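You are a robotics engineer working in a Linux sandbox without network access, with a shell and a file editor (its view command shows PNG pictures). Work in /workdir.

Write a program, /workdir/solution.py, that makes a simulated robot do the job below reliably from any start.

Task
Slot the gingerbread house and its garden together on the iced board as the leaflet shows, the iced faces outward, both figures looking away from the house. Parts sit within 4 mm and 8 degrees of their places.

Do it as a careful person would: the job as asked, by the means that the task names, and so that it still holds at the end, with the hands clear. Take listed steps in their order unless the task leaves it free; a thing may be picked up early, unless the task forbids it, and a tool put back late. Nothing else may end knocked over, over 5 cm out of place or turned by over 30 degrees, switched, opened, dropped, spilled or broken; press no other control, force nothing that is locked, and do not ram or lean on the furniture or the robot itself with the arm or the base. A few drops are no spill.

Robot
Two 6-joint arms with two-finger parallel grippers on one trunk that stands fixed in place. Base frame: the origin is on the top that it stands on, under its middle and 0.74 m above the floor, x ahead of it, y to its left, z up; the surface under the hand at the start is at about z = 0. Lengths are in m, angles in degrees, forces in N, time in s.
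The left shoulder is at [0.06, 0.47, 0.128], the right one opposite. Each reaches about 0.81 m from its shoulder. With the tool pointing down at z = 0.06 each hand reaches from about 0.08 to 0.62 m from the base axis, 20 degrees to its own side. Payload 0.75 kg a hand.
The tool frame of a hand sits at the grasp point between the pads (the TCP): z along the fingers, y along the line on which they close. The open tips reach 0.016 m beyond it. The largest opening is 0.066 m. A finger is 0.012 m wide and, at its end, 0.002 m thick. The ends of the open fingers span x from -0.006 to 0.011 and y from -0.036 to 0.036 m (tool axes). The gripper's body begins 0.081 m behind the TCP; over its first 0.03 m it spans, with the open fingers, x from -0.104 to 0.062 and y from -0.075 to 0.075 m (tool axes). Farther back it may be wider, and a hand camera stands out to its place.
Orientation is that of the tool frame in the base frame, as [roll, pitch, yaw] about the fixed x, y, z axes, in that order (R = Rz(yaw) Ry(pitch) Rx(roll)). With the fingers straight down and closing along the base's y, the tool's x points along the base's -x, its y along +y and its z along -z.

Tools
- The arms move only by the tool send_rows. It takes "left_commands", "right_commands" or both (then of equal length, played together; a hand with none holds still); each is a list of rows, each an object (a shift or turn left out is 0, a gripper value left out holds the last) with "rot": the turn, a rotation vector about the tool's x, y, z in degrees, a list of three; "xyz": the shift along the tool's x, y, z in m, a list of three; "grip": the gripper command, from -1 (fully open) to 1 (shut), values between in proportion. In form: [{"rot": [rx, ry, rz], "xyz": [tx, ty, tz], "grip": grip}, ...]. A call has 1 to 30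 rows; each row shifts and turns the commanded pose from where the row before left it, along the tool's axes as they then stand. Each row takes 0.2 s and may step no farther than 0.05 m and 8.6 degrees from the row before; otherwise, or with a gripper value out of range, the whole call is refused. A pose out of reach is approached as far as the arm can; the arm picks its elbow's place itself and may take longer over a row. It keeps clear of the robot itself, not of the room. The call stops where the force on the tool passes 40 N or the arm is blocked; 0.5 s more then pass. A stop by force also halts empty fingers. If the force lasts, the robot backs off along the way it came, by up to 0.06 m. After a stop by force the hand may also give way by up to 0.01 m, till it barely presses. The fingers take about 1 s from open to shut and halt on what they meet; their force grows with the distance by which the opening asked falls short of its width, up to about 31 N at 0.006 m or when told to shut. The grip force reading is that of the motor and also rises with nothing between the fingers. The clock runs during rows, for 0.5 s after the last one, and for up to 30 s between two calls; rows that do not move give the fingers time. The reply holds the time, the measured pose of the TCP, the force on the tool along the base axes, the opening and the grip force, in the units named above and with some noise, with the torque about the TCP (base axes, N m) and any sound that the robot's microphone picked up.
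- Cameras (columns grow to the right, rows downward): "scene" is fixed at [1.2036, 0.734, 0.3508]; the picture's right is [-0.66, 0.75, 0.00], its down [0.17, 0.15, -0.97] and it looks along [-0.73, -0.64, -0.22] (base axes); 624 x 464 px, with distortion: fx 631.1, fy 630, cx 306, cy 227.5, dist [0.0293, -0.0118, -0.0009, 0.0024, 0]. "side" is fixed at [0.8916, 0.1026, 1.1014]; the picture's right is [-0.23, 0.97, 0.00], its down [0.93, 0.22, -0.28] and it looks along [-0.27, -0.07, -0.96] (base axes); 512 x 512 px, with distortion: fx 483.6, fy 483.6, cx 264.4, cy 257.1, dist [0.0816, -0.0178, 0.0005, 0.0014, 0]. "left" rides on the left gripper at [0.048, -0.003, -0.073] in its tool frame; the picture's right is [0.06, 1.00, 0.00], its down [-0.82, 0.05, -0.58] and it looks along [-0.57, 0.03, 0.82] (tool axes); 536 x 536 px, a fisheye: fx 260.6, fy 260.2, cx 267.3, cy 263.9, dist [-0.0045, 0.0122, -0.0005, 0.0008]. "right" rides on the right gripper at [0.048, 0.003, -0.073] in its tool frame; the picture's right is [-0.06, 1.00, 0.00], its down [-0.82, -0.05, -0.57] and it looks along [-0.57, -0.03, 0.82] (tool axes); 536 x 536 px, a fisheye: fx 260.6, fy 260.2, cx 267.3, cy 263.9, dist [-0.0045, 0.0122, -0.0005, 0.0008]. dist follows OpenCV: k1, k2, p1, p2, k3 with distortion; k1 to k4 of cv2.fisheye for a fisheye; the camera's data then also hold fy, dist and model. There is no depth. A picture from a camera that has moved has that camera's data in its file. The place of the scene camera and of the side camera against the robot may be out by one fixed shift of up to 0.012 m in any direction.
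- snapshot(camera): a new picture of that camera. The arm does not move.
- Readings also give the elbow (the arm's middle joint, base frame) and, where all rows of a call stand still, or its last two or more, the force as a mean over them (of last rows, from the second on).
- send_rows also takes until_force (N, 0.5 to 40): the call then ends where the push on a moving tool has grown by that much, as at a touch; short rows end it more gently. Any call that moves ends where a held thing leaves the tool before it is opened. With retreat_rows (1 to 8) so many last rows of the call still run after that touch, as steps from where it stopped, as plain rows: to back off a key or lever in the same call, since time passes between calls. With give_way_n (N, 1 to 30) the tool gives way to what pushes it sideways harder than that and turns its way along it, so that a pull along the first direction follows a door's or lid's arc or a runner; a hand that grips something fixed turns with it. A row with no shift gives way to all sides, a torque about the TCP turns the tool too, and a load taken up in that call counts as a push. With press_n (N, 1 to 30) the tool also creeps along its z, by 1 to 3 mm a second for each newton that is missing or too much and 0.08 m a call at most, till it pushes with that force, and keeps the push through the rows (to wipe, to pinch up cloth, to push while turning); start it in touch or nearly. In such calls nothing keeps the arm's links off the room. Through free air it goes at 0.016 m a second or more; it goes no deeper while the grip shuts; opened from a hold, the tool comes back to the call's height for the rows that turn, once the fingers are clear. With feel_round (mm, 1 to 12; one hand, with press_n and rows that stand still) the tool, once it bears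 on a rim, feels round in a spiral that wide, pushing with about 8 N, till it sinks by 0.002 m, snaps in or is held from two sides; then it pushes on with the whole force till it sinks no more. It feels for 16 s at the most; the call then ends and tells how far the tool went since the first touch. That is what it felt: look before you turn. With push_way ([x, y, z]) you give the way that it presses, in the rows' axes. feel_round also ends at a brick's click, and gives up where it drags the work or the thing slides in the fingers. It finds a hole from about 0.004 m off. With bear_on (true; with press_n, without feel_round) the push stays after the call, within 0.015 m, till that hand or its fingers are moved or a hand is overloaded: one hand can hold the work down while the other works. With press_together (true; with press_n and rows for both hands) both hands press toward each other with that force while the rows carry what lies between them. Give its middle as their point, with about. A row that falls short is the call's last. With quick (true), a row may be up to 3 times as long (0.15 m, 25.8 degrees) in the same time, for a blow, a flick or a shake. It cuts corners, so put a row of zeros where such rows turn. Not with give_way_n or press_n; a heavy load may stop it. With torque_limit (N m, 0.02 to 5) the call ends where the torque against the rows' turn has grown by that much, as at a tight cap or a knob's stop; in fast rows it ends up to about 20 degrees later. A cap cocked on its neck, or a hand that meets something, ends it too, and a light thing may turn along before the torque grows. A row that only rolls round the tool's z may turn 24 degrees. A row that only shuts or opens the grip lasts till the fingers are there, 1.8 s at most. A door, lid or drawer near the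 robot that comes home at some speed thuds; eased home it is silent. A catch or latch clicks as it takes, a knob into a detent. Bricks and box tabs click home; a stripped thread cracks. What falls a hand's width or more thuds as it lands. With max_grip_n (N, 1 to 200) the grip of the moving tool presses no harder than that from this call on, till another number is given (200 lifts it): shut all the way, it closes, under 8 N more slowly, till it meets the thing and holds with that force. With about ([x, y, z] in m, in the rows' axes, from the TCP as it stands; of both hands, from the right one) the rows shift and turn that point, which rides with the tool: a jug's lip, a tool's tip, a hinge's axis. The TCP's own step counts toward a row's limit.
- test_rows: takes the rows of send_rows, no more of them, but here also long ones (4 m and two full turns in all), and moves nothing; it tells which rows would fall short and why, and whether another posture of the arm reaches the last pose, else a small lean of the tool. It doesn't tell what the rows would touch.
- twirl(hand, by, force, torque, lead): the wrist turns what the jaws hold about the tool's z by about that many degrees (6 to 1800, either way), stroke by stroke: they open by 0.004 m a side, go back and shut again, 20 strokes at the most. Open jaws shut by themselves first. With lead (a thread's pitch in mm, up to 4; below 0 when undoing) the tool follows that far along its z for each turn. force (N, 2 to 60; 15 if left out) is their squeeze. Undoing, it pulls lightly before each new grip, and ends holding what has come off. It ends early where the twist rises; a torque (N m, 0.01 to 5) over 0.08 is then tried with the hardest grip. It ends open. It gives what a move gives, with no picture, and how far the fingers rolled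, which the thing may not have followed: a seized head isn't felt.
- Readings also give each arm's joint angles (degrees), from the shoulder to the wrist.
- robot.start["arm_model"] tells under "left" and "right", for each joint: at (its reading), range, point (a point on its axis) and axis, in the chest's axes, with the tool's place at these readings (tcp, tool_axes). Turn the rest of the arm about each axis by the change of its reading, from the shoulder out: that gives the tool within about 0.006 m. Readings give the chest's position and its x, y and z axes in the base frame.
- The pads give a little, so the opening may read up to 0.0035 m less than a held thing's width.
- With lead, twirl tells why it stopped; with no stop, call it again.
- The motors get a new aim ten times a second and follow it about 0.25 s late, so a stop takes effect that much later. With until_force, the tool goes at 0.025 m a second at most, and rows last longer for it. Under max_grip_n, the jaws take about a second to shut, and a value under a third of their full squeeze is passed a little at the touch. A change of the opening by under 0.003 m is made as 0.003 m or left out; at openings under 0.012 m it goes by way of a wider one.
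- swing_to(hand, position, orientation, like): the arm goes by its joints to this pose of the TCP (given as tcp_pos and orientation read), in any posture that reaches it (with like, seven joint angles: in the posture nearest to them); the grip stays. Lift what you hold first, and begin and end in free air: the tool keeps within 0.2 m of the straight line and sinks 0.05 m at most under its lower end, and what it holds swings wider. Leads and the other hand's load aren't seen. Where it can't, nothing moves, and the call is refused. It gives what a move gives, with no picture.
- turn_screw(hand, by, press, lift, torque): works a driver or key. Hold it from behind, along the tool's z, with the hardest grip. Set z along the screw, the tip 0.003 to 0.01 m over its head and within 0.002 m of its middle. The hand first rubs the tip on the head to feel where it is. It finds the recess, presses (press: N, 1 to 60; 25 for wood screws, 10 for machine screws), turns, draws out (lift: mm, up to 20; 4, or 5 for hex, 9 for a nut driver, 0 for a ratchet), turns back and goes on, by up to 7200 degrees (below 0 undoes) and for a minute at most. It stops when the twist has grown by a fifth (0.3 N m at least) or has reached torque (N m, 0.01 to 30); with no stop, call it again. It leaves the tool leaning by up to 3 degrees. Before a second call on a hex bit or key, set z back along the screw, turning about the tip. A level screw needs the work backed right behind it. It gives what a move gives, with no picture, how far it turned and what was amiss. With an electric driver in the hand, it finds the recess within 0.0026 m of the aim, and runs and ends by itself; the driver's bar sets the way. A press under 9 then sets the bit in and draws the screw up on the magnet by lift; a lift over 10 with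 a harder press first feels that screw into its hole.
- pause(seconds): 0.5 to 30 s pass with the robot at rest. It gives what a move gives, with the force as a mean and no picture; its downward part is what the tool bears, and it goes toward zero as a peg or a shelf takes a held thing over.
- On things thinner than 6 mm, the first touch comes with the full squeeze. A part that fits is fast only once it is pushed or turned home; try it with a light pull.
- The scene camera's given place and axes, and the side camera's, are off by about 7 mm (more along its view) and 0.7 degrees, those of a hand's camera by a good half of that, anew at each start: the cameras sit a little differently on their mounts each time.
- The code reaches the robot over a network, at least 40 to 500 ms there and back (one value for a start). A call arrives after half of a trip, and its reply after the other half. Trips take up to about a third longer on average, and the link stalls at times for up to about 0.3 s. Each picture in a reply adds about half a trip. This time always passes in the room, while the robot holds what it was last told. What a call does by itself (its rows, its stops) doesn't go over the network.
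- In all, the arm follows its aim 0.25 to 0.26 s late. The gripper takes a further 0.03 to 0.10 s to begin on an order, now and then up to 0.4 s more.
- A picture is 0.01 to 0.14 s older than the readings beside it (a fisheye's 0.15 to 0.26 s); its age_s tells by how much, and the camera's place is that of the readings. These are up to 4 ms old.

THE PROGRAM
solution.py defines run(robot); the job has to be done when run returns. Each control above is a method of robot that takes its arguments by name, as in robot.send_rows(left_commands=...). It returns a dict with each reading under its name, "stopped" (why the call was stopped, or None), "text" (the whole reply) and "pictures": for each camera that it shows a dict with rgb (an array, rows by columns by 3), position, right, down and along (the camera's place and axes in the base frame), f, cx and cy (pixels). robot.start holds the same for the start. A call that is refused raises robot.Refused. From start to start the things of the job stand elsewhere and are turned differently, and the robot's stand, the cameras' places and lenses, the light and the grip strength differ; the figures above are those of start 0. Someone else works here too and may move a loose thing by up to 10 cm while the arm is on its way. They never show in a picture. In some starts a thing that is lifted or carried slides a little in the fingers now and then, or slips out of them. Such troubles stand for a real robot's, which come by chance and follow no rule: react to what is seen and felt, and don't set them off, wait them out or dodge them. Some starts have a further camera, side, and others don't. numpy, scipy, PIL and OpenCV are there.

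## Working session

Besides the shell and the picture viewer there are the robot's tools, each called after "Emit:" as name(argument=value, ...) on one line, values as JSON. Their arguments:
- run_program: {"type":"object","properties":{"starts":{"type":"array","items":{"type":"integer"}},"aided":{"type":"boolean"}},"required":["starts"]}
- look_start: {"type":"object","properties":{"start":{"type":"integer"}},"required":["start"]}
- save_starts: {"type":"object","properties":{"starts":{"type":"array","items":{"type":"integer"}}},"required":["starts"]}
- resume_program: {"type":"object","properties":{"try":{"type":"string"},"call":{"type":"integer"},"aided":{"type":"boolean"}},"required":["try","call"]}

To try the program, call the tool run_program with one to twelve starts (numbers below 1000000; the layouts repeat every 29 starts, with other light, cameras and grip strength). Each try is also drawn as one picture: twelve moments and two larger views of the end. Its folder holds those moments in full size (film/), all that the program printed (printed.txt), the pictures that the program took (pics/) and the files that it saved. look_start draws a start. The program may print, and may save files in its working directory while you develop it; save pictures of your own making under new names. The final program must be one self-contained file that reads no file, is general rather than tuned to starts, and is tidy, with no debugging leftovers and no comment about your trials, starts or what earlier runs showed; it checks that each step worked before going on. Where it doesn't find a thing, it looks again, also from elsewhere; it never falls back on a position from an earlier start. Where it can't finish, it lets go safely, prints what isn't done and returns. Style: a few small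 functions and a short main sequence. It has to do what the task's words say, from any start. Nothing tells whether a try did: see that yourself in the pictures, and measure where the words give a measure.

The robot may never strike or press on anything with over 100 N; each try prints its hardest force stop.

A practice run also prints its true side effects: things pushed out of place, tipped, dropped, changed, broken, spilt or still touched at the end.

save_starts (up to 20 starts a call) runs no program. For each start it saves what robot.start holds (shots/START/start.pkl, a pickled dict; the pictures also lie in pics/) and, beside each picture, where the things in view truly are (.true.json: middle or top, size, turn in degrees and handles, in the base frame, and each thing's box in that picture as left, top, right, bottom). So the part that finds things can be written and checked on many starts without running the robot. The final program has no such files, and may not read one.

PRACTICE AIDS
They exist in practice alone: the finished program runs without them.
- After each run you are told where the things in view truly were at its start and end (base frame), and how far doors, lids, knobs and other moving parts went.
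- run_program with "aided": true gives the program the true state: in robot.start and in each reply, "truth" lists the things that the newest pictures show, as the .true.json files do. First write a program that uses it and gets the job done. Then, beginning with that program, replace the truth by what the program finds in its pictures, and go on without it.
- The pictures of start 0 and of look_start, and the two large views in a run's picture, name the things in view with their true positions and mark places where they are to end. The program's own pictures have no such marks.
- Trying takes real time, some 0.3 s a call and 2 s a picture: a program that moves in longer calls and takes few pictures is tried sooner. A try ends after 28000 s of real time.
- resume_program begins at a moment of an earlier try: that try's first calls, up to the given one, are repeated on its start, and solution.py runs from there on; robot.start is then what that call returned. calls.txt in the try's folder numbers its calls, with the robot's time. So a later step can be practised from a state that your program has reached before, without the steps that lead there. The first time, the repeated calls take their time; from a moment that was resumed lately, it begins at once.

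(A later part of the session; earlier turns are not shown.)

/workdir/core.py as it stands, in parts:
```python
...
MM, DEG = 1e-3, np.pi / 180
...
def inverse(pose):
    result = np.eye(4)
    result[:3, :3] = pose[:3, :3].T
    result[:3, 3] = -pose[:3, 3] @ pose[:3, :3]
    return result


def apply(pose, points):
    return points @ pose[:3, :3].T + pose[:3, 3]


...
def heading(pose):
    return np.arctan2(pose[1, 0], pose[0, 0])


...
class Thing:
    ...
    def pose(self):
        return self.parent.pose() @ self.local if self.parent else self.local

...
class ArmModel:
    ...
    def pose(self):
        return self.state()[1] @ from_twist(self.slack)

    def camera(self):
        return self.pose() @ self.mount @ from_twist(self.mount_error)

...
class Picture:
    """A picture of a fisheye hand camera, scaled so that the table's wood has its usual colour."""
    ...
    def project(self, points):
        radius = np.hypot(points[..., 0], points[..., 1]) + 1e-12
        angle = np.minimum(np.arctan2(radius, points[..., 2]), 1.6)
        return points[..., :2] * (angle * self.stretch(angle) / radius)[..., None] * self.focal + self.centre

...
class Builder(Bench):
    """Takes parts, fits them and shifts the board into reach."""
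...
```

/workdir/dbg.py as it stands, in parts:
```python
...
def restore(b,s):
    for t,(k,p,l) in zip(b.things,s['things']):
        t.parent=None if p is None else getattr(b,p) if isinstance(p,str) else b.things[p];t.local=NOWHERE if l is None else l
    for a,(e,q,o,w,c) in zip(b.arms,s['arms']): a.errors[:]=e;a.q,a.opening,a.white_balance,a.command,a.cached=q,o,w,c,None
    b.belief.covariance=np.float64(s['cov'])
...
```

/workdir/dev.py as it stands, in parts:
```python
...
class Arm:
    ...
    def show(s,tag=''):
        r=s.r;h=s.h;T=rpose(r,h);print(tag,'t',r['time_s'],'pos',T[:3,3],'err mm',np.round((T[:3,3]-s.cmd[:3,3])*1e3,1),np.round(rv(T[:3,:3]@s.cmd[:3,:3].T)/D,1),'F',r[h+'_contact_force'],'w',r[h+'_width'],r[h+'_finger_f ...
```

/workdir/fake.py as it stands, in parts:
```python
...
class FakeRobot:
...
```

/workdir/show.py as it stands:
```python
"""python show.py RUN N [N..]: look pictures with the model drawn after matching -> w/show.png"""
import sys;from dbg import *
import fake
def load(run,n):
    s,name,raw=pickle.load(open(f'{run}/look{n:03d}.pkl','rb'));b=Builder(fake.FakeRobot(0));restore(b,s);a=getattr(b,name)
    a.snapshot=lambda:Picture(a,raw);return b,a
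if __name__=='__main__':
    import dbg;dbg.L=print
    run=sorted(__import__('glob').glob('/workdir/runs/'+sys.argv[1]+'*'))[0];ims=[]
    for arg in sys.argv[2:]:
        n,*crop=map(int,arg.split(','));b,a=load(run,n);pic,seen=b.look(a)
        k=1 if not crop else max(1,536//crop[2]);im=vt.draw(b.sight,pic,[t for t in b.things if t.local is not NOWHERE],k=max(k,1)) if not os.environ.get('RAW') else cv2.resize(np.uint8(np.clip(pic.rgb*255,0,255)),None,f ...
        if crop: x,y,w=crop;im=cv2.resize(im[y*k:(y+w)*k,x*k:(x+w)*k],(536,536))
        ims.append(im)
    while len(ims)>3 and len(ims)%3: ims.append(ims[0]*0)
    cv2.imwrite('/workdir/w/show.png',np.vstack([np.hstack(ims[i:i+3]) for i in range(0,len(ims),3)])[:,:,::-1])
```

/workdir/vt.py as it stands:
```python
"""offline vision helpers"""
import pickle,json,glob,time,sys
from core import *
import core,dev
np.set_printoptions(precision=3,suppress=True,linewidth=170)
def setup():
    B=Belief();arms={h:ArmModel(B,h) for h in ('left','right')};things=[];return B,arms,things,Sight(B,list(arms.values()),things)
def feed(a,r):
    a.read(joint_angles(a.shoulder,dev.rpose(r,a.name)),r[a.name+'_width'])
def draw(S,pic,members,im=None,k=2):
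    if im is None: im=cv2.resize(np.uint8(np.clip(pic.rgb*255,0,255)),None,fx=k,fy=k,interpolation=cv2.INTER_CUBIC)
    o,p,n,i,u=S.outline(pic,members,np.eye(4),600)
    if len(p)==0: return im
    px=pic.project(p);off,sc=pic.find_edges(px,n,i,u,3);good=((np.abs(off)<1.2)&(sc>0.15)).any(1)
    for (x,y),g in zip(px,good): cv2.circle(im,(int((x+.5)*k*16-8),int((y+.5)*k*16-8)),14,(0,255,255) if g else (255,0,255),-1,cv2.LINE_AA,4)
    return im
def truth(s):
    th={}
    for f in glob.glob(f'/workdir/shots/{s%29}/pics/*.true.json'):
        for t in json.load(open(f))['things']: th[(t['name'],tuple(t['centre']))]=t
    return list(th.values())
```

```bash
cd /workdir && cat > t19.py <<'EOF'
from show import *
import dbg;dbg.L=lambda *a:None
from vt import feed
W=pickle.load(open('w/worlds.pkl','rb'));ims=[]
print({s:(np.round(w['things'][1][2][:3,3]*1e3).tolist(),round(heading(w['things'][1][2])/DEG),round(w['things'][0][2][1,3]*1e3)) for s,w in W.items()})
for s,want in ((18,(3,10)),(7,(4,))):
    log=pickle.load(open(f'runs/012_start{s}/log.pkl','rb'));b=Builder(fake.FakeRobot(s));restore(b,W[s]);n=0
    for e in log[1:]:
        a=getattr(b,e[1])
        if e[0]=='move': feed(a,e[3]);continue
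        if n in want:
            pic=Picture(a,e[2]);im=vt.draw(b.sight,pic,[b.leaflet]+b.lollipops,k=1 if s==18 else 4)
            if s==7: x,y=pic.project(apply(inverse(a.camera()),b.lollipops[1].pose()[:3,3])).astype(int)*4;im=np.pad(im,((268,268),(268,268),(0,0)))[y:y+536,x:x+536]
            ims.append(im)
        n+=1
cv2.imwrite('w/show.png',np.hstack(ims)[:,:,::-1])
EOF
python t19.py
```

```text
{1: ([300.0, -91.0, 2.0], 91, 36), 13: ([270.0, -31.0, 3.0], 86, 52), 15: ([284.0, 133.0, 1.0], 96, 74), 18: ([294.0, 155.0, -1.0], 94, 85), 2: ([260.0, 8.0, 3.0], 88, 63), 22: ([272.0, 38.0, 2.0], 89, 12), 3: ([270.0, -18.0, 2.0], 90, 3), 4: ([275.0, -100.0, 2.0], 93, -52), 5: ([290.0, -107.0, 3.0], 87, -25), 7: ([270.0, -27.0, 1.0], 96, 36)}
```

View /workdir/w/show.png

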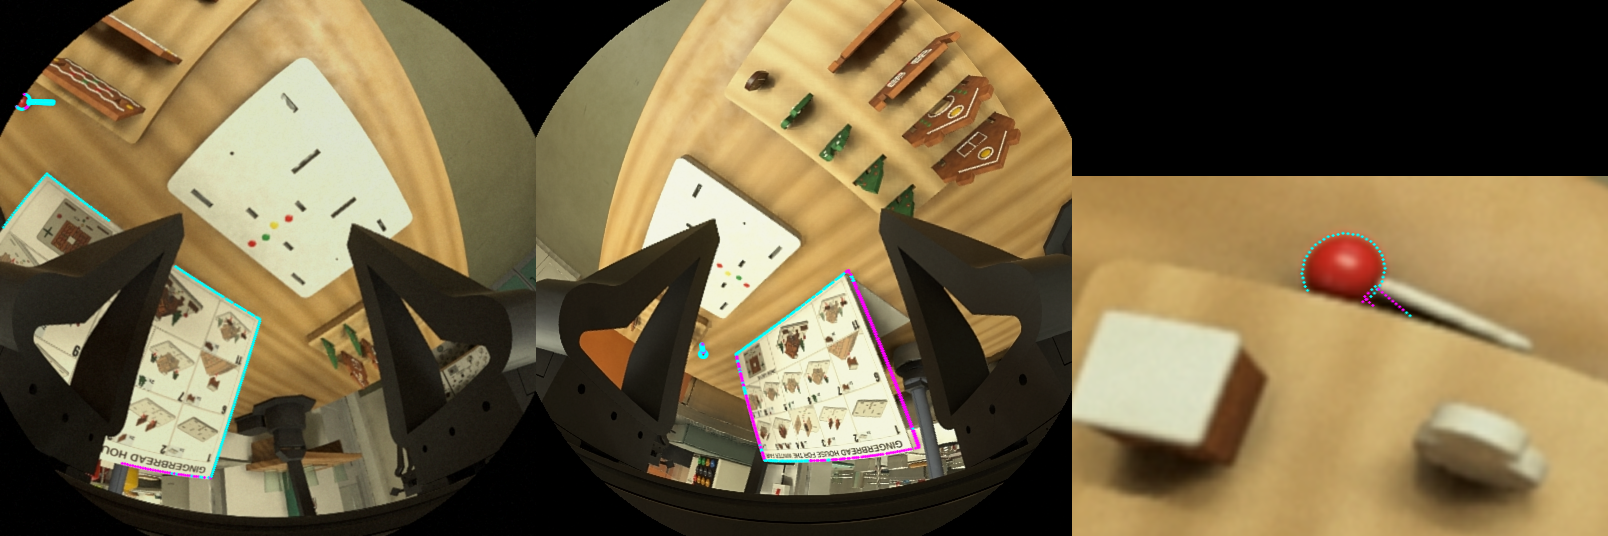

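```bash
cd /workdir && ls && wc -l src/*.py && cat build.sh
```

```text
__pycache__
an10.py
an15.py
an15b.py
an16.py
an16b.py
an20.py
an8.py
build.sh
cal0.py
core.py
dbg.py
dev.py
ef.py
fake.py
fk.sh
pics
plot.py
runs
shots
show.py
sol_dev.py
sol_house.py
sol_tab.py
solution.py
src
start0
t1.py
t10.py
t11.py
t12.py
t13.py
t14.py
t15.py
t16.py
t17.py
t18.py
t19.py
t2.py
t3.py
t4.py
t5.py
t6.py
t7.py
t8.py
t9.py
vt.py
w
  183 src/p1_math.py
  190 src/p2_kit.py
  172 src/p3_belief.py
  290 src/p4_vision.py
  365 src/p5_plan.py
  125 src/p6_arm.py
  127 src/p7_job.py
  265 src/p8_work.py
   35 src/p9_main.py
 1752 total
#!/bin/sh
cd /workdir && cat src/p*.py > core.py
```

```bash
cd /workdir && cat src/p1*.py src/p2*.py src/p3*.py
```

```text
"""Builds the gingerbread house and its garden on the iced board, in the leaflet's order.

The hand cameras match edge models of the kit to their pictures. One Kalman filter holds the pose of
every thing and the errors of both arms, so each picture also calibrates the arm that took it. Every
pick and every fit is planned free of collisions, felt home with a light touch and checked by eye.
"""
import functools

import cv2
import numpy as np
from scipy.spatial.distance import cdist
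from scipy.spatial.transform import Rotation

MM, DEG = 1e-3, np.pi / 180
EX, EY, EZ = np.eye(3)
RNG = np.random.default_rng(0)


class Trouble(Exception):
    """A step did not work out; the caller looks again and retries."""


class Missing(Trouble):
    def __init__(self, thing):
        super().__init__(f"the {thing.kind} is not seen where it should be")
        self.thing = thing


# ---------------------------------------------------------------- poses

def unit(v):
    return v / (np.linalg.norm(v, axis=-1, keepdims=True) + 1e-12)


def shift(v):
    pose = np.eye(4)
    pose[:3, 3] = v
    return pose


def turn(vector, about=(0, 0, 0)):
    pose = np.eye(4)
    pose[:3, :3] = cv2.Rodrigues(np.asarray(vector, float))[0]
    pose[:3, 3] = about - pose[:3, :3] @ about
    return pose


def at(x=0., y=0., z=0., yaw=0., pitch=0., roll=0.):
    """A pose from millimetres and degrees."""
    return shift(np.array([x, y, z]) * MM) @ turn(EZ * yaw * DEG) @ turn(EY * pitch * DEG) @ turn(EX * roll * DEG)


def aimed(origin, z, y):
    """The frame with this z axis whose y axis lies nearest to the given one."""
    pose, z = shift(origin), unit(z)
    y = unit(y - z * (y @ z))
    pose[:3, :3] = np.c_[np.cross(y, z), y, z]
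    return pose


def inverse(pose):
    result = np.eye(4)
    result[:3, :3] = pose[:3, :3].T
    result[:3, 3] = -pose[:3, 3] @ pose[:3, :3]
    return result


def apply(pose, points):
    return points @ pose[:3, :3].T + pose[:3, 3]


def from_twist(twist):
    return shift(twist[:3]) @ turn(twist[3:])


def to_twist(pose):
    return np.r_[pose[:3, 3], Rotation.from_matrix(pose[:3, :3]).as_rotvec()]


def adjoint(pose):
    result = np.zeros((6, 6))
    result[:3, :3] = result[3:, 3:] = pose[:3, :3]
    result[:3, 3:] = np.cross(pose[:3, 3], pose[:3, :3].T).T
    return result


def gap(a, b):
    """Distance and angle between two poses."""
    twist = to_twist(inverse(a) @ b)
    return np.linalg.norm(twist[:3]), np.linalg.norm(twist[3:])


def blend(a, b, share):
    return a @ from_twist(to_twist(inverse(a) @ b) * share)


def heading(pose):
    return np.arctan2(pose[1, 0], pose[0, 0])


def wrap(angle):
    return (angle + np.pi) % (2 * np.pi) - np.pi


def sigmas(x, y, z, rx, ry, rz):
    """Standard deviations of a pose from millimetres and degrees."""
    return np.array([x * MM, y * MM, z * MM, rx * DEG, ry * DEG, rz * DEG])


# ---------------------------------------------------------------- kinematics

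UPPER_ARM, FOREARM, HAND = np.array([0.05955, 0, 0.3]), 0.3, 0.1998
JOINT_AXES = (2, 1, 1, 2, 1, 2)
LOW, HIGH = np.array([[-120, -70, 24, -130, 14, -165], [120, 67, 150, 130, 116, 165]]) * DEG


def chain(shoulder, q):
    """Tool poses, joint axes and points on these axes for joint angles of shape (..., 6)."""
    frame, axes, frames = np.eye(3), [], []
    for joint, axis in enumerate(JOINT_AXES):
        i, j = (axis + 1) % 3, (axis + 2) % 3
        step = np.zeros(q.shape[:-1] + (3, 3))
        step[..., axis, axis] = 1
        step[..., i, i] = step[..., j, j] = np.cos(q[..., joint])
        step[..., j, i] = np.sin(q[..., joint])
        step[..., i, j] = -step[..., j, i]
        frame = frame @ step
        frames.append(frame)
        axes.append(frame[..., axis])
    elbow = shoulder + frames[1] @ UPPER_ARM
    wrist = elbow + FOREARM * frames[2][..., 2]
    tool = np.zeros(q.shape[:-1] + (4, 4))
    tool[..., :3, :3], tool[..., :3, 3], tool[..., 3, 3] = frame, wrist + HAND * frame[..., 2], 1
    base = shoulder + 0 * elbow
    return tool, np.stack(axes, -2), np.stack([base, base, elbow, wrist, wrist, wrist], -2)


def joint_angles(shoulder, tool):
    """Joint angles, elbow up and wrist bent down, for tool poses (..., 4, 4); NaN out of reach."""
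    wrist = tool[..., :3, 3] - HAND * tool[..., :3, 2] - shoulder
    out, up = np.hypot(wrist[..., 0], wrist[..., 1]), wrist[..., 2]
    upper, crook = np.linalg.norm(UPPER_ARM), np.arctan2(UPPER_ARM[0], UPPER_ARM[2])
    cosine = (out ** 2 + up ** 2 - upper ** 2 - FOREARM ** 2) / (2 * upper * FOREARM)
    bend = np.where(np.abs(cosine) <= 1, np.arccos(np.clip(cosine, -1, 1)), np.nan)
    q = np.zeros(out.shape + (6,))
    q[..., 0] = np.arctan2(wrist[..., 1], wrist[..., 0])
    q[..., 1] = np.arctan2(out, up) - np.arctan2(FOREARM * np.sin(bend), upper + FOREARM * cosine) - crook
    q[..., 2] = bend + crook
    rest = np.swapaxes(chain(shoulder, q)[0][..., :3, :3], -1, -2) @ tool[..., :3, :3]
    q[..., 3] = np.arctan2(rest[..., 1, 2], rest[..., 0, 2])
    q[..., 4] = np.arccos(np.clip(rest[..., 2, 2], -1, 1))
    q[..., 5] = np.arctan2(rest[..., 2, 1], -rest[..., 2, 0])
    return q


def within_limits(q):
    return ((q > LOW) & (q < HIGH)).all(-1)


def gravity_torques(tool, axes, points):
    """What the weight of the links puts on each joint, in N m."""
    masses = ((1.0, (points[1] + points[2]) / 2, 1), (0.9, (points[2] + points[3]) / 2, 2),
              (0.9, apply(tool, np.array([-0.02, 0, -0.1])), 5))
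    return sum(9.81 * mass * np.sum(np.cross(EZ, centre - points) * axes, 1) * (np.arange(6) <= last)
               for mass, centre, last in masses)


def hand_spheres():
    """Rows of x, y, z and radius that fill the shut gripper, and the way each moves as it opens."""
    rows = []
    for depth in (1.3, 4, 7.5, 11.5, 16.5, 22.5, 30, 38, 47, 57, 68, 80):
        radius = min(1 + 0.24 * depth, 15.5)
        low, high = -2 - 0.384 * min(depth, 66) + radius, 8.5 + 0.33 * min(depth, 66) - radius
        for x in np.linspace(low, high, int(np.ceil((high - low) / (1.4 * radius))) + 1):
            rows += [(x, side * radius, 16 - depth, radius, side) for side in (-1, 1)]
    rows += [(x, y, -91, 19, 0) for x in (-14, 18) for y in (-66, -40, -13, 13, 40, 66)]
    rows += [(54, 0, -86, 17, 0), (-80, 0, -116, 35, 0), (-45, 0, -116, 35, 0)]
    rows += [(0, 0, z, 43, 0) for z in (-128, -165, -200)]
    rows = np.array(rows)
    return rows[:, :4] * MM, rows[:, 4]


HAND_SPHERES, JAW_SIDES = hand_spheres()


# ---------------------------------------------------------------- shapes (outlines in mm)

ANY, WOOD, BISCUIT, GREEN, CHOCOLATE, WHITE, SUGAR, RED, YELLOW, DARK = range(10)
FLAT, NOWHERE = at(roll=-90), at(z=-2000)


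def box(x0, x1, z0, z1, corner=0.):
    if not corner:
        return np.array([(x0, z0), (x1, z0), (x1, z1), (x0, z1)], float)
    centres = box(x0 + corner, x1 - corner, z0 + corner, z1 - corner)
    return np.vstack([arc(x, z, corner, 180 + 90 * i, 270 + 90 * i, 4) for i, (x, z) in enumerate(centres)])


def arc(x, z, radius, start, end, count):
    angles = np.linspace(start, end, count) * DEG
    return np.c_[x + radius * np.cos(angles), z + radius * np.sin(angles)]


def disc(x, z, radius):
    return arc(x, z, radius, 0, 337.5, 16)


def mirrored(*pieces):
    """A symmetric outline from its right half, given from the bottom up."""
    half = np.vstack(pieces)
    return np.vstack([half, half[half[:, 0] > 1e-6][::-1] * (-1, 1)])


def tab(half_width):
    return [(half_width - 1.5, -10), (half_width, -8.5), (half_width, 0)]


def dots(colour, radius, *places):
    return [(colour, disc(side * x, z, radius)) for x, z in places for side in ((1, -1) if x else (1,))]


class Slab:
    """Outlines in the x-z plane of a frame, thickened along its y; the -y face may carry patches of colour.

    The first outline runs anticlockwise and holes run clockwise.
    """

    def __init__(self, outlines, colour, thickness=6., patches=(), both=False, rim=None, frame=np.eye(4)):
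        self.half, self.colour, self.both, self.frame = thickness * MM / 2, colour, both, frame
        self.rim = colour if rim is None else rim
        outlines = [ring * MM for ring in outlines]
        patches = [(shade, ring * MM) for shade, ring in patches]
        self.starts = np.vstack(outlines)
        self.sides = np.vstack([np.roll(ring, -1, 0) - ring for ring in outlines])
        low, high = self.starts.min(0), self.starts.max(0)
        self.centre = np.insert((low + high) / 2, 1, 0)
        self.extent = np.insert((high - low) / 2, 1, self.half)
        self.size = (high - low).max()
        self.paint(outlines, patches, low - 12 * MM, high + 12 * MM)
        self.trace(outlines, patches)

    def paint(self, outlines, patches, low, high):
        """Rasters of the colour and of the signed distance from the outline."""
        self.low, self.high, self.cell = low, high, max(0.2 * MM, self.size / 700)
        self.colours = np.zeros(np.ceil((high - low) / self.cell).astype(int)[::-1] + 2, np.uint8)
        for shade, rings in [(self.colour, outlines)] + [(shade, [ring]) for shade, ring in patches]:
            cv2.fillPoly(self.colours, [np.int32((ring - low) / self.cell * 16) for ring in rings], shade, shift=4)
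        inside = np.uint8(self.colours > 0)
        self.distances = self.cell * (cv2.distanceTransform(1 - inside, cv2.DIST_L2, 5)
                                      - cv2.distanceTransform(inside, cv2.DIST_L2, 5))

    def trace(self, outlines, patches):
        """Points on all edges, each with its tangent and the normals of the two faces that meet there."""
        spacing, rows = np.clip(self.size / 50, 1.2 * MM, 4 * MM), []
        for ring, is_patch in [(ring, False) for ring in outlines] + [(ring, True) for _, ring in patches]:
            corners = np.insert(ring, 1, 0, 1)
            sides = np.roll(corners, -1, 0) - corners
            normals = np.cross(EY, unit(sides))
            lengths = np.linalg.norm(sides, axis=1)
            ends = np.cumsum(lengths)
            along = np.arange(spacing / 2, ends[-1], spacing)
            k = np.searchsorted(ends, along)
            points = corners[k] + sides[k] * (1 - (ends[k] - along) / lengths[k])[:, None]
            for face in (-EY,) if is_patch and not self.both else (-EY, EY):
                rows.append(np.stack([points + face * self.half, unit(sides[k]), face + 0 * points,
                                      normals[k] * (not is_patch)], 1))
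            before = np.roll(normals, 1, 0)
            convex = (np.sum(before * unit(sides), 1) < -0.02) & (not is_patch)
            count = int(np.ceil(2 * self.half / spacing))
            for y in (np.arange(count) + 0.5) / count * 2 - 1:
                rows.append(np.stack([corners + EY * y * self.half, EY + 0 * corners, before, normals], 1)[convex])
        self.edges = np.vstack(rows)

    def lookup(self, raster, flat):
        cells = ((np.clip(flat, self.low, self.high) - self.low) / self.cell + 0.5).astype(int)
        return raster[cells[..., 1], cells[..., 0]]

    def distance(self, points):
        """Signed distance of points in the slab's frame."""
        flat = points[..., ::2]
        across = np.maximum(self.lookup(self.distances, flat),
                            np.linalg.norm(np.maximum(np.abs(points - self.centre) - self.extent, 0)[..., ::2], axis=-1)
                            - np.all((flat > self.low) & (flat < self.high), -1))
        through = np.abs(points[..., 1]) - self.half
        return np.where((across > 0) & (through > 0), np.hypot(across, through), np.maximum(across, through))

    def hit(self, origin, rays):
        """Range and colour at which rays from one origin meet the slab; the range is infinite at a miss."""
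        ranges, colours = np.full(len(rays), np.inf), np.zeros(len(rays), int)
        with np.errstate(divide="ignore", invalid="ignore"):
            walls = (self.centre + self.extent * np.array([-1.001, 1.001])[:, None, None] - origin) / rays
            enter, leave = np.maximum(walls.min(0).max(1), 0), walls.max(0).min(1)
            k = np.flatnonzero(enter < leave)
            colour = self.lookup(self.colours, (origin + rays[k] * enter[k, None])[:, ::2])
            on_face = (colour > 0) & (walls.min(0).argmax(1)[k] == 1)
            ranges[k[on_face]] = enter[k[on_face]]
            colours[k[on_face]] = colour[on_face] if self.both or origin[1] < 0 else self.colour
            k = k[~on_face]
            way, start = rays[k][:, None, ::2], self.starts - origin[::2]
            scale = way[..., 0] * self.sides[:, 1] - way[..., 1] * self.sides[:, 0]
            far = (start[:, 0] * self.sides[:, 1] - start[:, 1] * self.sides[:, 0]) / scale
            share = (start[:, 0] * way[..., 1] - start[:, 1] * way[..., 0]) / scale
            met = (share >= 0) & (share <= 1) & (far >= enter[k, None]) & (far <= leave[k, None])
        ranges[k], colours[k] = np.where(met, far, np.inf).min(1, initial=np.inf), self.rim
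        return ranges, colours


def gable(doorway, patches):
    down, out = np.array([np.cos(PITCH * DEG), -np.sin(PITCH * DEG)]), np.array([np.sin(PITCH * DEG), np.cos(PITCH * DEG)])
    peg = [(0, APEX) + down * (ROOF_DROP + s) + out * h
           for s, h in ((10, 0), (10, 9.5), (8.5, 11), (-8.5, 11), (-10, 9.5), (-10, 0))]
    notch = [(36.7, 0), (38.2, 1.5), (38.2, 29), (45.8, 29), (45.8, 1.5), (47.3, 0), (56, 0), (56, 52)]
    return [Slab([mirrored(*doorway, notch, peg, [(0, APEX)])], BISCUIT, patches=patches + dots(YELLOW, 6, (0, 69)))]


PITCH, APEX, ROOF_DROP = 40, 99, 43
BOUGHS = [(26, 0), (26, 3), (12.5, 22), (20.3, 22), (20.3, 23.5), (10.4, 41.3), (15, 41.3)]
BOARD_SLOTS = [(42, 30, 6.8, 41), (0, -12, 17, 6.8), (108, 60, 25, 6.8), (36, -62, 17, 6.8), (95, -90, 31, 6.8)]
SHAPES = {
    "board": [Slab([box(-140, 140, -110, 110, 12)], WHITE, 18, rim=ANY, frame=at(z=-9) @ FLAT, patches=[
        (DARK, box(side * x - a / 2, side * x + a / 2, y - b / 2, y + b / 2))
        for x, y, a, b in BOARD_SLOTS for side in ((1, -1) if x else (1,))] + dots(DARK, 2.3, (108, -25)))],
    "rack": [Slab([box(-110, 110, -140, 140, 10)], WOOD, 20, frame=at(z=-10) @ FLAT)],
    "leaflet": [Slab([box(-215, 215, 0, 303)], WHITE, 3, rim=ANY, frame=at(roll=-30) @ at(y=1.5))],
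    "wall": [Slab([mirrored(tab(20), [(56, 0), (56, 56), (47.3, 56), (45.8, 54.5), (45.8, 28), (38.2, 28),
                                      (38.2, 54.5), (36.7, 56)])], BISCUIT, patches=dots(RED, 3, (8, 8), (24, 8)))],
    "door": [Slab([mirrored(tab(8), [(12, 0)], arc(0, 28, 12, 0, 90, 5))], CHOCOLATE)],
    "door gable": gable([arc(0, 28, 13.5, 90, 0, 5), [(13.5, 0)]], dots(GREEN, 3, (27.5, 20), (27.5, 33.5), (27.5, 47))),
    "window gable": gable([], []),
    "roof": [Slab([box(-62, 62, -42, 42), box(37.5, 46.5, -11.5, 11.5)[::-1], box(-46.5, -37.5, -11.5, 11.5)[::-1]],
                  BISCUIT, patches=dots(YELLOW, 4.3, (55, 0)) + dots(RED, 4, (18, 11), (18, -11))
                  + dots(GREEN, 4, (0, 11), (0, -11)))],
    "chimney": [Slab([mirrored([(0, 10), (12, 0), (15, 0), (15, 30.5)])], BISCUIT, 24),
                Slab([box(-15, 15, 30.5, 34)], SUGAR, 24)],
    "lower tree": [Slab([mirrored(tab(12), BOUGHS, [(9.7, 54), (5.2, 54), (3.7, 52.5), (3.7, 26)])], GREEN)],
    "upper tree": [Slab([mirrored([(3.7, 27), (3.7, 1.5), (5.2, 0)], BOUGHS, [(0, 78)])], GREEN)],
    "lollipop": [Slab([disc(0, 0, 10)], RED, 0.2, both=True), Slab([box(-2, 2, -50, -9)], SUGAR, 0.2, both=True)],
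    "snowman": [Slab([mirrored(tab(8), [(13, 0), (13, 2), (10.5, 2.3)], arc(0, 13, 15, -30, 60, 4),
                               arc(0, 35, 10, -54, 90, 5))], SUGAR, patches=dots(RED, 2, (0, 34)))],
    "man": [Slab([mirrored(tab(8), [(11.5, 0), (7, 17.6), (7, 25)], arc(13.5, 29.5, 4.5, -90, 90, 5), [(4, 35)],
                           arc(0, 42.5, 8.5, -45, 90, 5))], BISCUIT)],
    "fence": [Slab([mirrored(tab(15), [(32, 0), (32, 24), (24, 32), (16, 24), (8, 32), (0, 24)])], BISCUIT)],
}

# Where the parts stand in each rack, whose frame lies at the middle of its top.
RACKS = {
    "right": [("wall", at(-40, -55)), ("wall", at(-40, 0)), ("door", at(70, -110)),
              ("door gable", at(-40, 55, -12)), ("window gable", at(-40, 110, -12)),
              ("lower tree", at(75, -55)), ("lower tree", at(75, 0)),
              ("upper tree", at(75, 55, -12)), ("upper tree", at(75, 110, -12))],
    "left": [("roof", at(-35, 35, 30)), ("roof", at(-35, 100, 30)), ("chimney", at(70, -106)),
             ("snowman", at(0, -110)), ("man", at(-70, -110)), ("fence", at(-50, -40)), ("fence", at(50, -40))],
}

# Slots in which a part can wait: those of its kind and, for small parts, the long ones.
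RACK_SLOTS = {side: {kind: [local for other, local in parts if other == kind] for kind, _ in parts} for side, parts in RACKS.items()}
for small in ("door", "lower tree", "snowman", "man", "fence"):
    RACK_SLOTS["left"][small] = [at(-35, 35), at(-35, 100)] + RACK_SLOTS["left"].get(small, [])
    RACK_SLOTS["right"][small] = [at(-40, -55), at(-40, 0)] + RACK_SLOTS["right"].get(small, [])


def roof_place(side):
    return at(0, 30, APEX, yaw=90 * side) @ at(roll=PITCH - 90) @ at(y=-3, z=-ROOF_DROP - 1)


# The leaflet's steps: the kind of part and its pose on the board, whose candy path leads along -y.
STEPS = [("wall", at(42, 30, yaw=90)), ("wall", at(-42, 30, yaw=-90)), ("door", at(0, -12)),
         ("door gable", at(0, -12)), ("window gable", at(0, 72, yaw=180)),
         ("roof", roof_place(1)), ("roof", roof_place(-1)), ("chimney", at(0, 30, 96.8)),
         ("lower tree", at(108, 60)), ("lower tree", at(-108, 60)),
         ("upper tree", at(108, 60, yaw=90)), ("upper tree", at(-108, 60, yaw=90)),
         ("lollipop", at(108, -25, 38)), ("lollipop", at(-108, -25, 38)),
         ("snowman", at(36, -62)), ("man", at(-36, -62)), ("fence", at(95, -90)), ("fence", at(-95, -90))]


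# ---------------------------------------------------------------- what is believed

class Belief:
    """The joint covariance of everything that is estimated; the means live in their owners."""

    def __init__(self):
        self.covariance, self.owners = np.zeros((0, 0)), []

    def add(self, owner, sigma):
        start = len(self.covariance)
        self.covariance = np.pad(self.covariance, (0, len(sigma)))
        owner.block = np.arange(start, start + len(sigma))
        self.owners.append(owner)
        self.reset(owner.block, sigma)

    def reset(self, block, sigma):
        self.fade(block, sigma, 0)

    def fade(self, block, sigma, kept):
        self.covariance[block] *= kept
        self.covariance[:, block] *= kept
        self.loosen(block, sigma * np.sqrt(1 - kept ** 2))

    def loosen(self, block, sigma):
        self.covariance[block, block] += sigma ** 2

    def correct(self, linearise):
        """An iterated Kalman update; linearise gives a twist's Jacobian and its normal equations."""
        done = np.zeros(len(self.covariance))
        for _ in range(3):
            jacobian, hessian, gradient = linearise()
            spread = self.covariance @ jacobian.T
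            gain = spread @ np.linalg.inv(np.eye(6) + hessian @ jacobian @ spread)
            step = gain @ (gradient + hessian @ jacobian @ done) - done
            for owner in self.owners:
                if step[owner.block].any():
                    owner.nudge(step[owner.block])
            done += step
        self.covariance -= gain @ hessian @ spread.T
        self.covariance = (self.covariance + self.covariance.T) / 2


class Thing:
    """A rigid thing, placed relative to a parent: another thing, an arm or, with None, the table."""

    def __init__(self, belief, kind, parent, local, sigma):
        self.belief, self.kind, self.parent, self.local = belief, kind, parent, local
        self.shape, self.support, self.edges_seen = SHAPES[kind], 0., 0
        belief.add(self, sigma)

    def pose(self):
        return self.parent.pose() @ self.local if self.parent else self.local

    def put(self, parent, local, sigma):
        self.parent, self.local = parent, local
        self.belief.reset(self.block, sigma)

    def nudge(self, step):
        self.local = self.local @ from_twist(step)

    def jacobian(self):
        """How the thing's twist in the base frame depends on all estimated errors."""
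        result = self.parent.jacobian() if self.parent else np.zeros((6, len(self.belief.covariance)))
        result[:, self.block] = adjoint(self.pose())
        return result

    def slabs(self, pose, eye):
        return [(slab, pose @ slab.frame) for slab in self.shape]

    def distance(self, pose, points):
        return np.min([slab.distance(apply(inverse(pose @ slab.frame), points)) for slab in self.shape], 0)

    def bounds(self):
        """Middle and radius of a ball around the thing, in its own frame."""
        first = self.shape[0]
        return apply(first.frame, first.centre), np.linalg.norm(first.extent) + 6 * MM

    @functools.cache
    def spheres(self):
        """Rows of x, y, z and radius that stand for the thing while it is carried."""
        rows = []
        for slab in self.shape:
            grid = np.stack(np.meshgrid(*[np.linspace(c - e + 2 * MM, c + e - 2 * MM, int(e / (4.5 * MM)) + 1 + (e > 4 * MM))
                                          if e > 4 * MM else [c] for c, e in zip(slab.centre, slab.extent)]), -1).reshape(-1, 3)
            grid = grid[slab.distance(grid) < 1 * MM]
            rows.append(np.c_[apply(slab.frame, grid), np.full(len(grid), 3 * MM)])
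        return np.vstack(rows)


class Lollipop(Thing):
    """A ball at the origin and a stick along -z; their outlines turn toward the eye."""

    def slabs(self, pose, eye):
        centre, axis, view = pose[:3, 3], pose[:3, 2], pose[:3, 3] - eye
        return [(self.shape[0], aimed(centre, np.cross(view, axis + 1e-6), view)), (self.shape[1], aimed(centre, axis, view))]

    def distance(self, pose, points):
        local = apply(inverse(pose), points)
        stick = np.linalg.norm(local - np.clip(local[..., 2:], -50 * MM, 0) * EZ, axis=-1) - 2 * MM
        return np.minimum(stick, np.linalg.norm(local, axis=-1) - 10 * MM)

    def bounds(self):
        return -20 * MM * EZ, 33 * MM

    def spheres(self):
        return np.array([(0, 0, 0, 10)] + [(0, 0, -z, 2) for z in range(13, 50, 5)]) * MM


class ArmModel:
    """Where a hand and its camera truly are, given what the motors read."""

    SLACK = sigmas(0.5, 0.5, 0.5, 0.1, 0.1, 0.1)
    PRIOR = np.r_[np.array([1.5, 1.5, 2, 2.5, 2.5, 2.5, 0.01, 0.12, 0.15, 0.2, 0.2, 0.01]) * DEG,
                  sigmas(2.5, 2.5, 3, 0.35, 0.35, 0.35), SLACK]

    def __init__(self, belief, name):
        self.belief, self.name, self.side = belief, name, 1 if name == "left" else -1
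        self.shoulder = np.array([0.06, 0.47 * self.side, 0.128])
        self.mount = aimed(np.array([0.0475, -0.003 * self.side, -0.0726]), np.array([-0.5745, 0.0344 * self.side, 0.8178]),
                           np.array([-0.8163, 0.049 * self.side, -0.5755]))
        self.errors = np.r_[np.zeros(6), np.array([0, 0.05, 0.25, 0.15, 0.15, 0]) * DEG, np.zeros(12)]
        self.offsets, self.give, self.mount_error, self.slack = self.errors.reshape(4, 6)
        self.q, self.opening, self.white_balance, self.cached, self.partner = np.zeros(6), 0.066, None, None, None
        self.rest = joint_angles(self.shoulder, at(380, 370 * self.side, 260, yaw=180, roll=180))
        belief.add(self, self.PRIOR)

    def read(self, q, opening):
        """Takes new readings; what was known of the slack fades as the arm moves on."""
        kept = np.exp(-np.abs(q - self.q).max() / (25 * DEG))
        self.belief.fade(self.block[18:], self.SLACK, kept)
        self.slack *= kept
        self.q, self.opening, self.cached = q, opening, None

    def nudge(self, step):
        self.errors += step
        self.cached = None

    def bend(self, q):
        """How far the true joint angles lie from the readings q."""
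        return self.offsets + self.give * gravity_torques(*chain(self.shoulder, q))

    def state(self):
        if self.cached is None:
            true = self.q + self.bend(self.q)
            self.cached = (true, *chain(self.shoulder, true))
        return self.cached

    def pose(self):
        return self.state()[1] @ from_twist(self.slack)

    def camera(self):
        return self.pose() @ self.mount @ from_twist(self.mount_error)

    def jacobian(self, of_camera=False):
        _, tool, axes, points = self.state()
        joints = np.vstack([np.cross(points, axes).T, axes.T])
        result = np.zeros((6, len(self.belief.covariance)))
        result[:, self.block] = np.hstack([joints, joints * gravity_torques(tool, axes, points),
                                           adjoint(self.camera()) * of_camera, adjoint(tool)])
        return result

    def spheres(self, q, opening):
        """Centres and radii of balls that fill hand and arm at true joint angles of shape (..., 6)."""
        tool, _, points = chain(self.shoulder, q)
        hand = HAND_SPHERES[:, :3] + np.outer(JAW_SIDES * opening / 2, EY)
        hand = hand @ np.swapaxes(tool[..., :3, :3], -1, -2) + tool[..., None, :3, 3]
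        shares = np.linspace(0, 1, 7)[1:, None]
        links = [points[..., None, a, :] + shares * (points[..., None, b, :] - points[..., None, a, :])
                 for a, b in ((3, 2), (2, 1))]
        return np.concatenate([hand] + links, -2), np.r_[HAND_SPHERES[:, 3], np.full(12, 0.045)]
```

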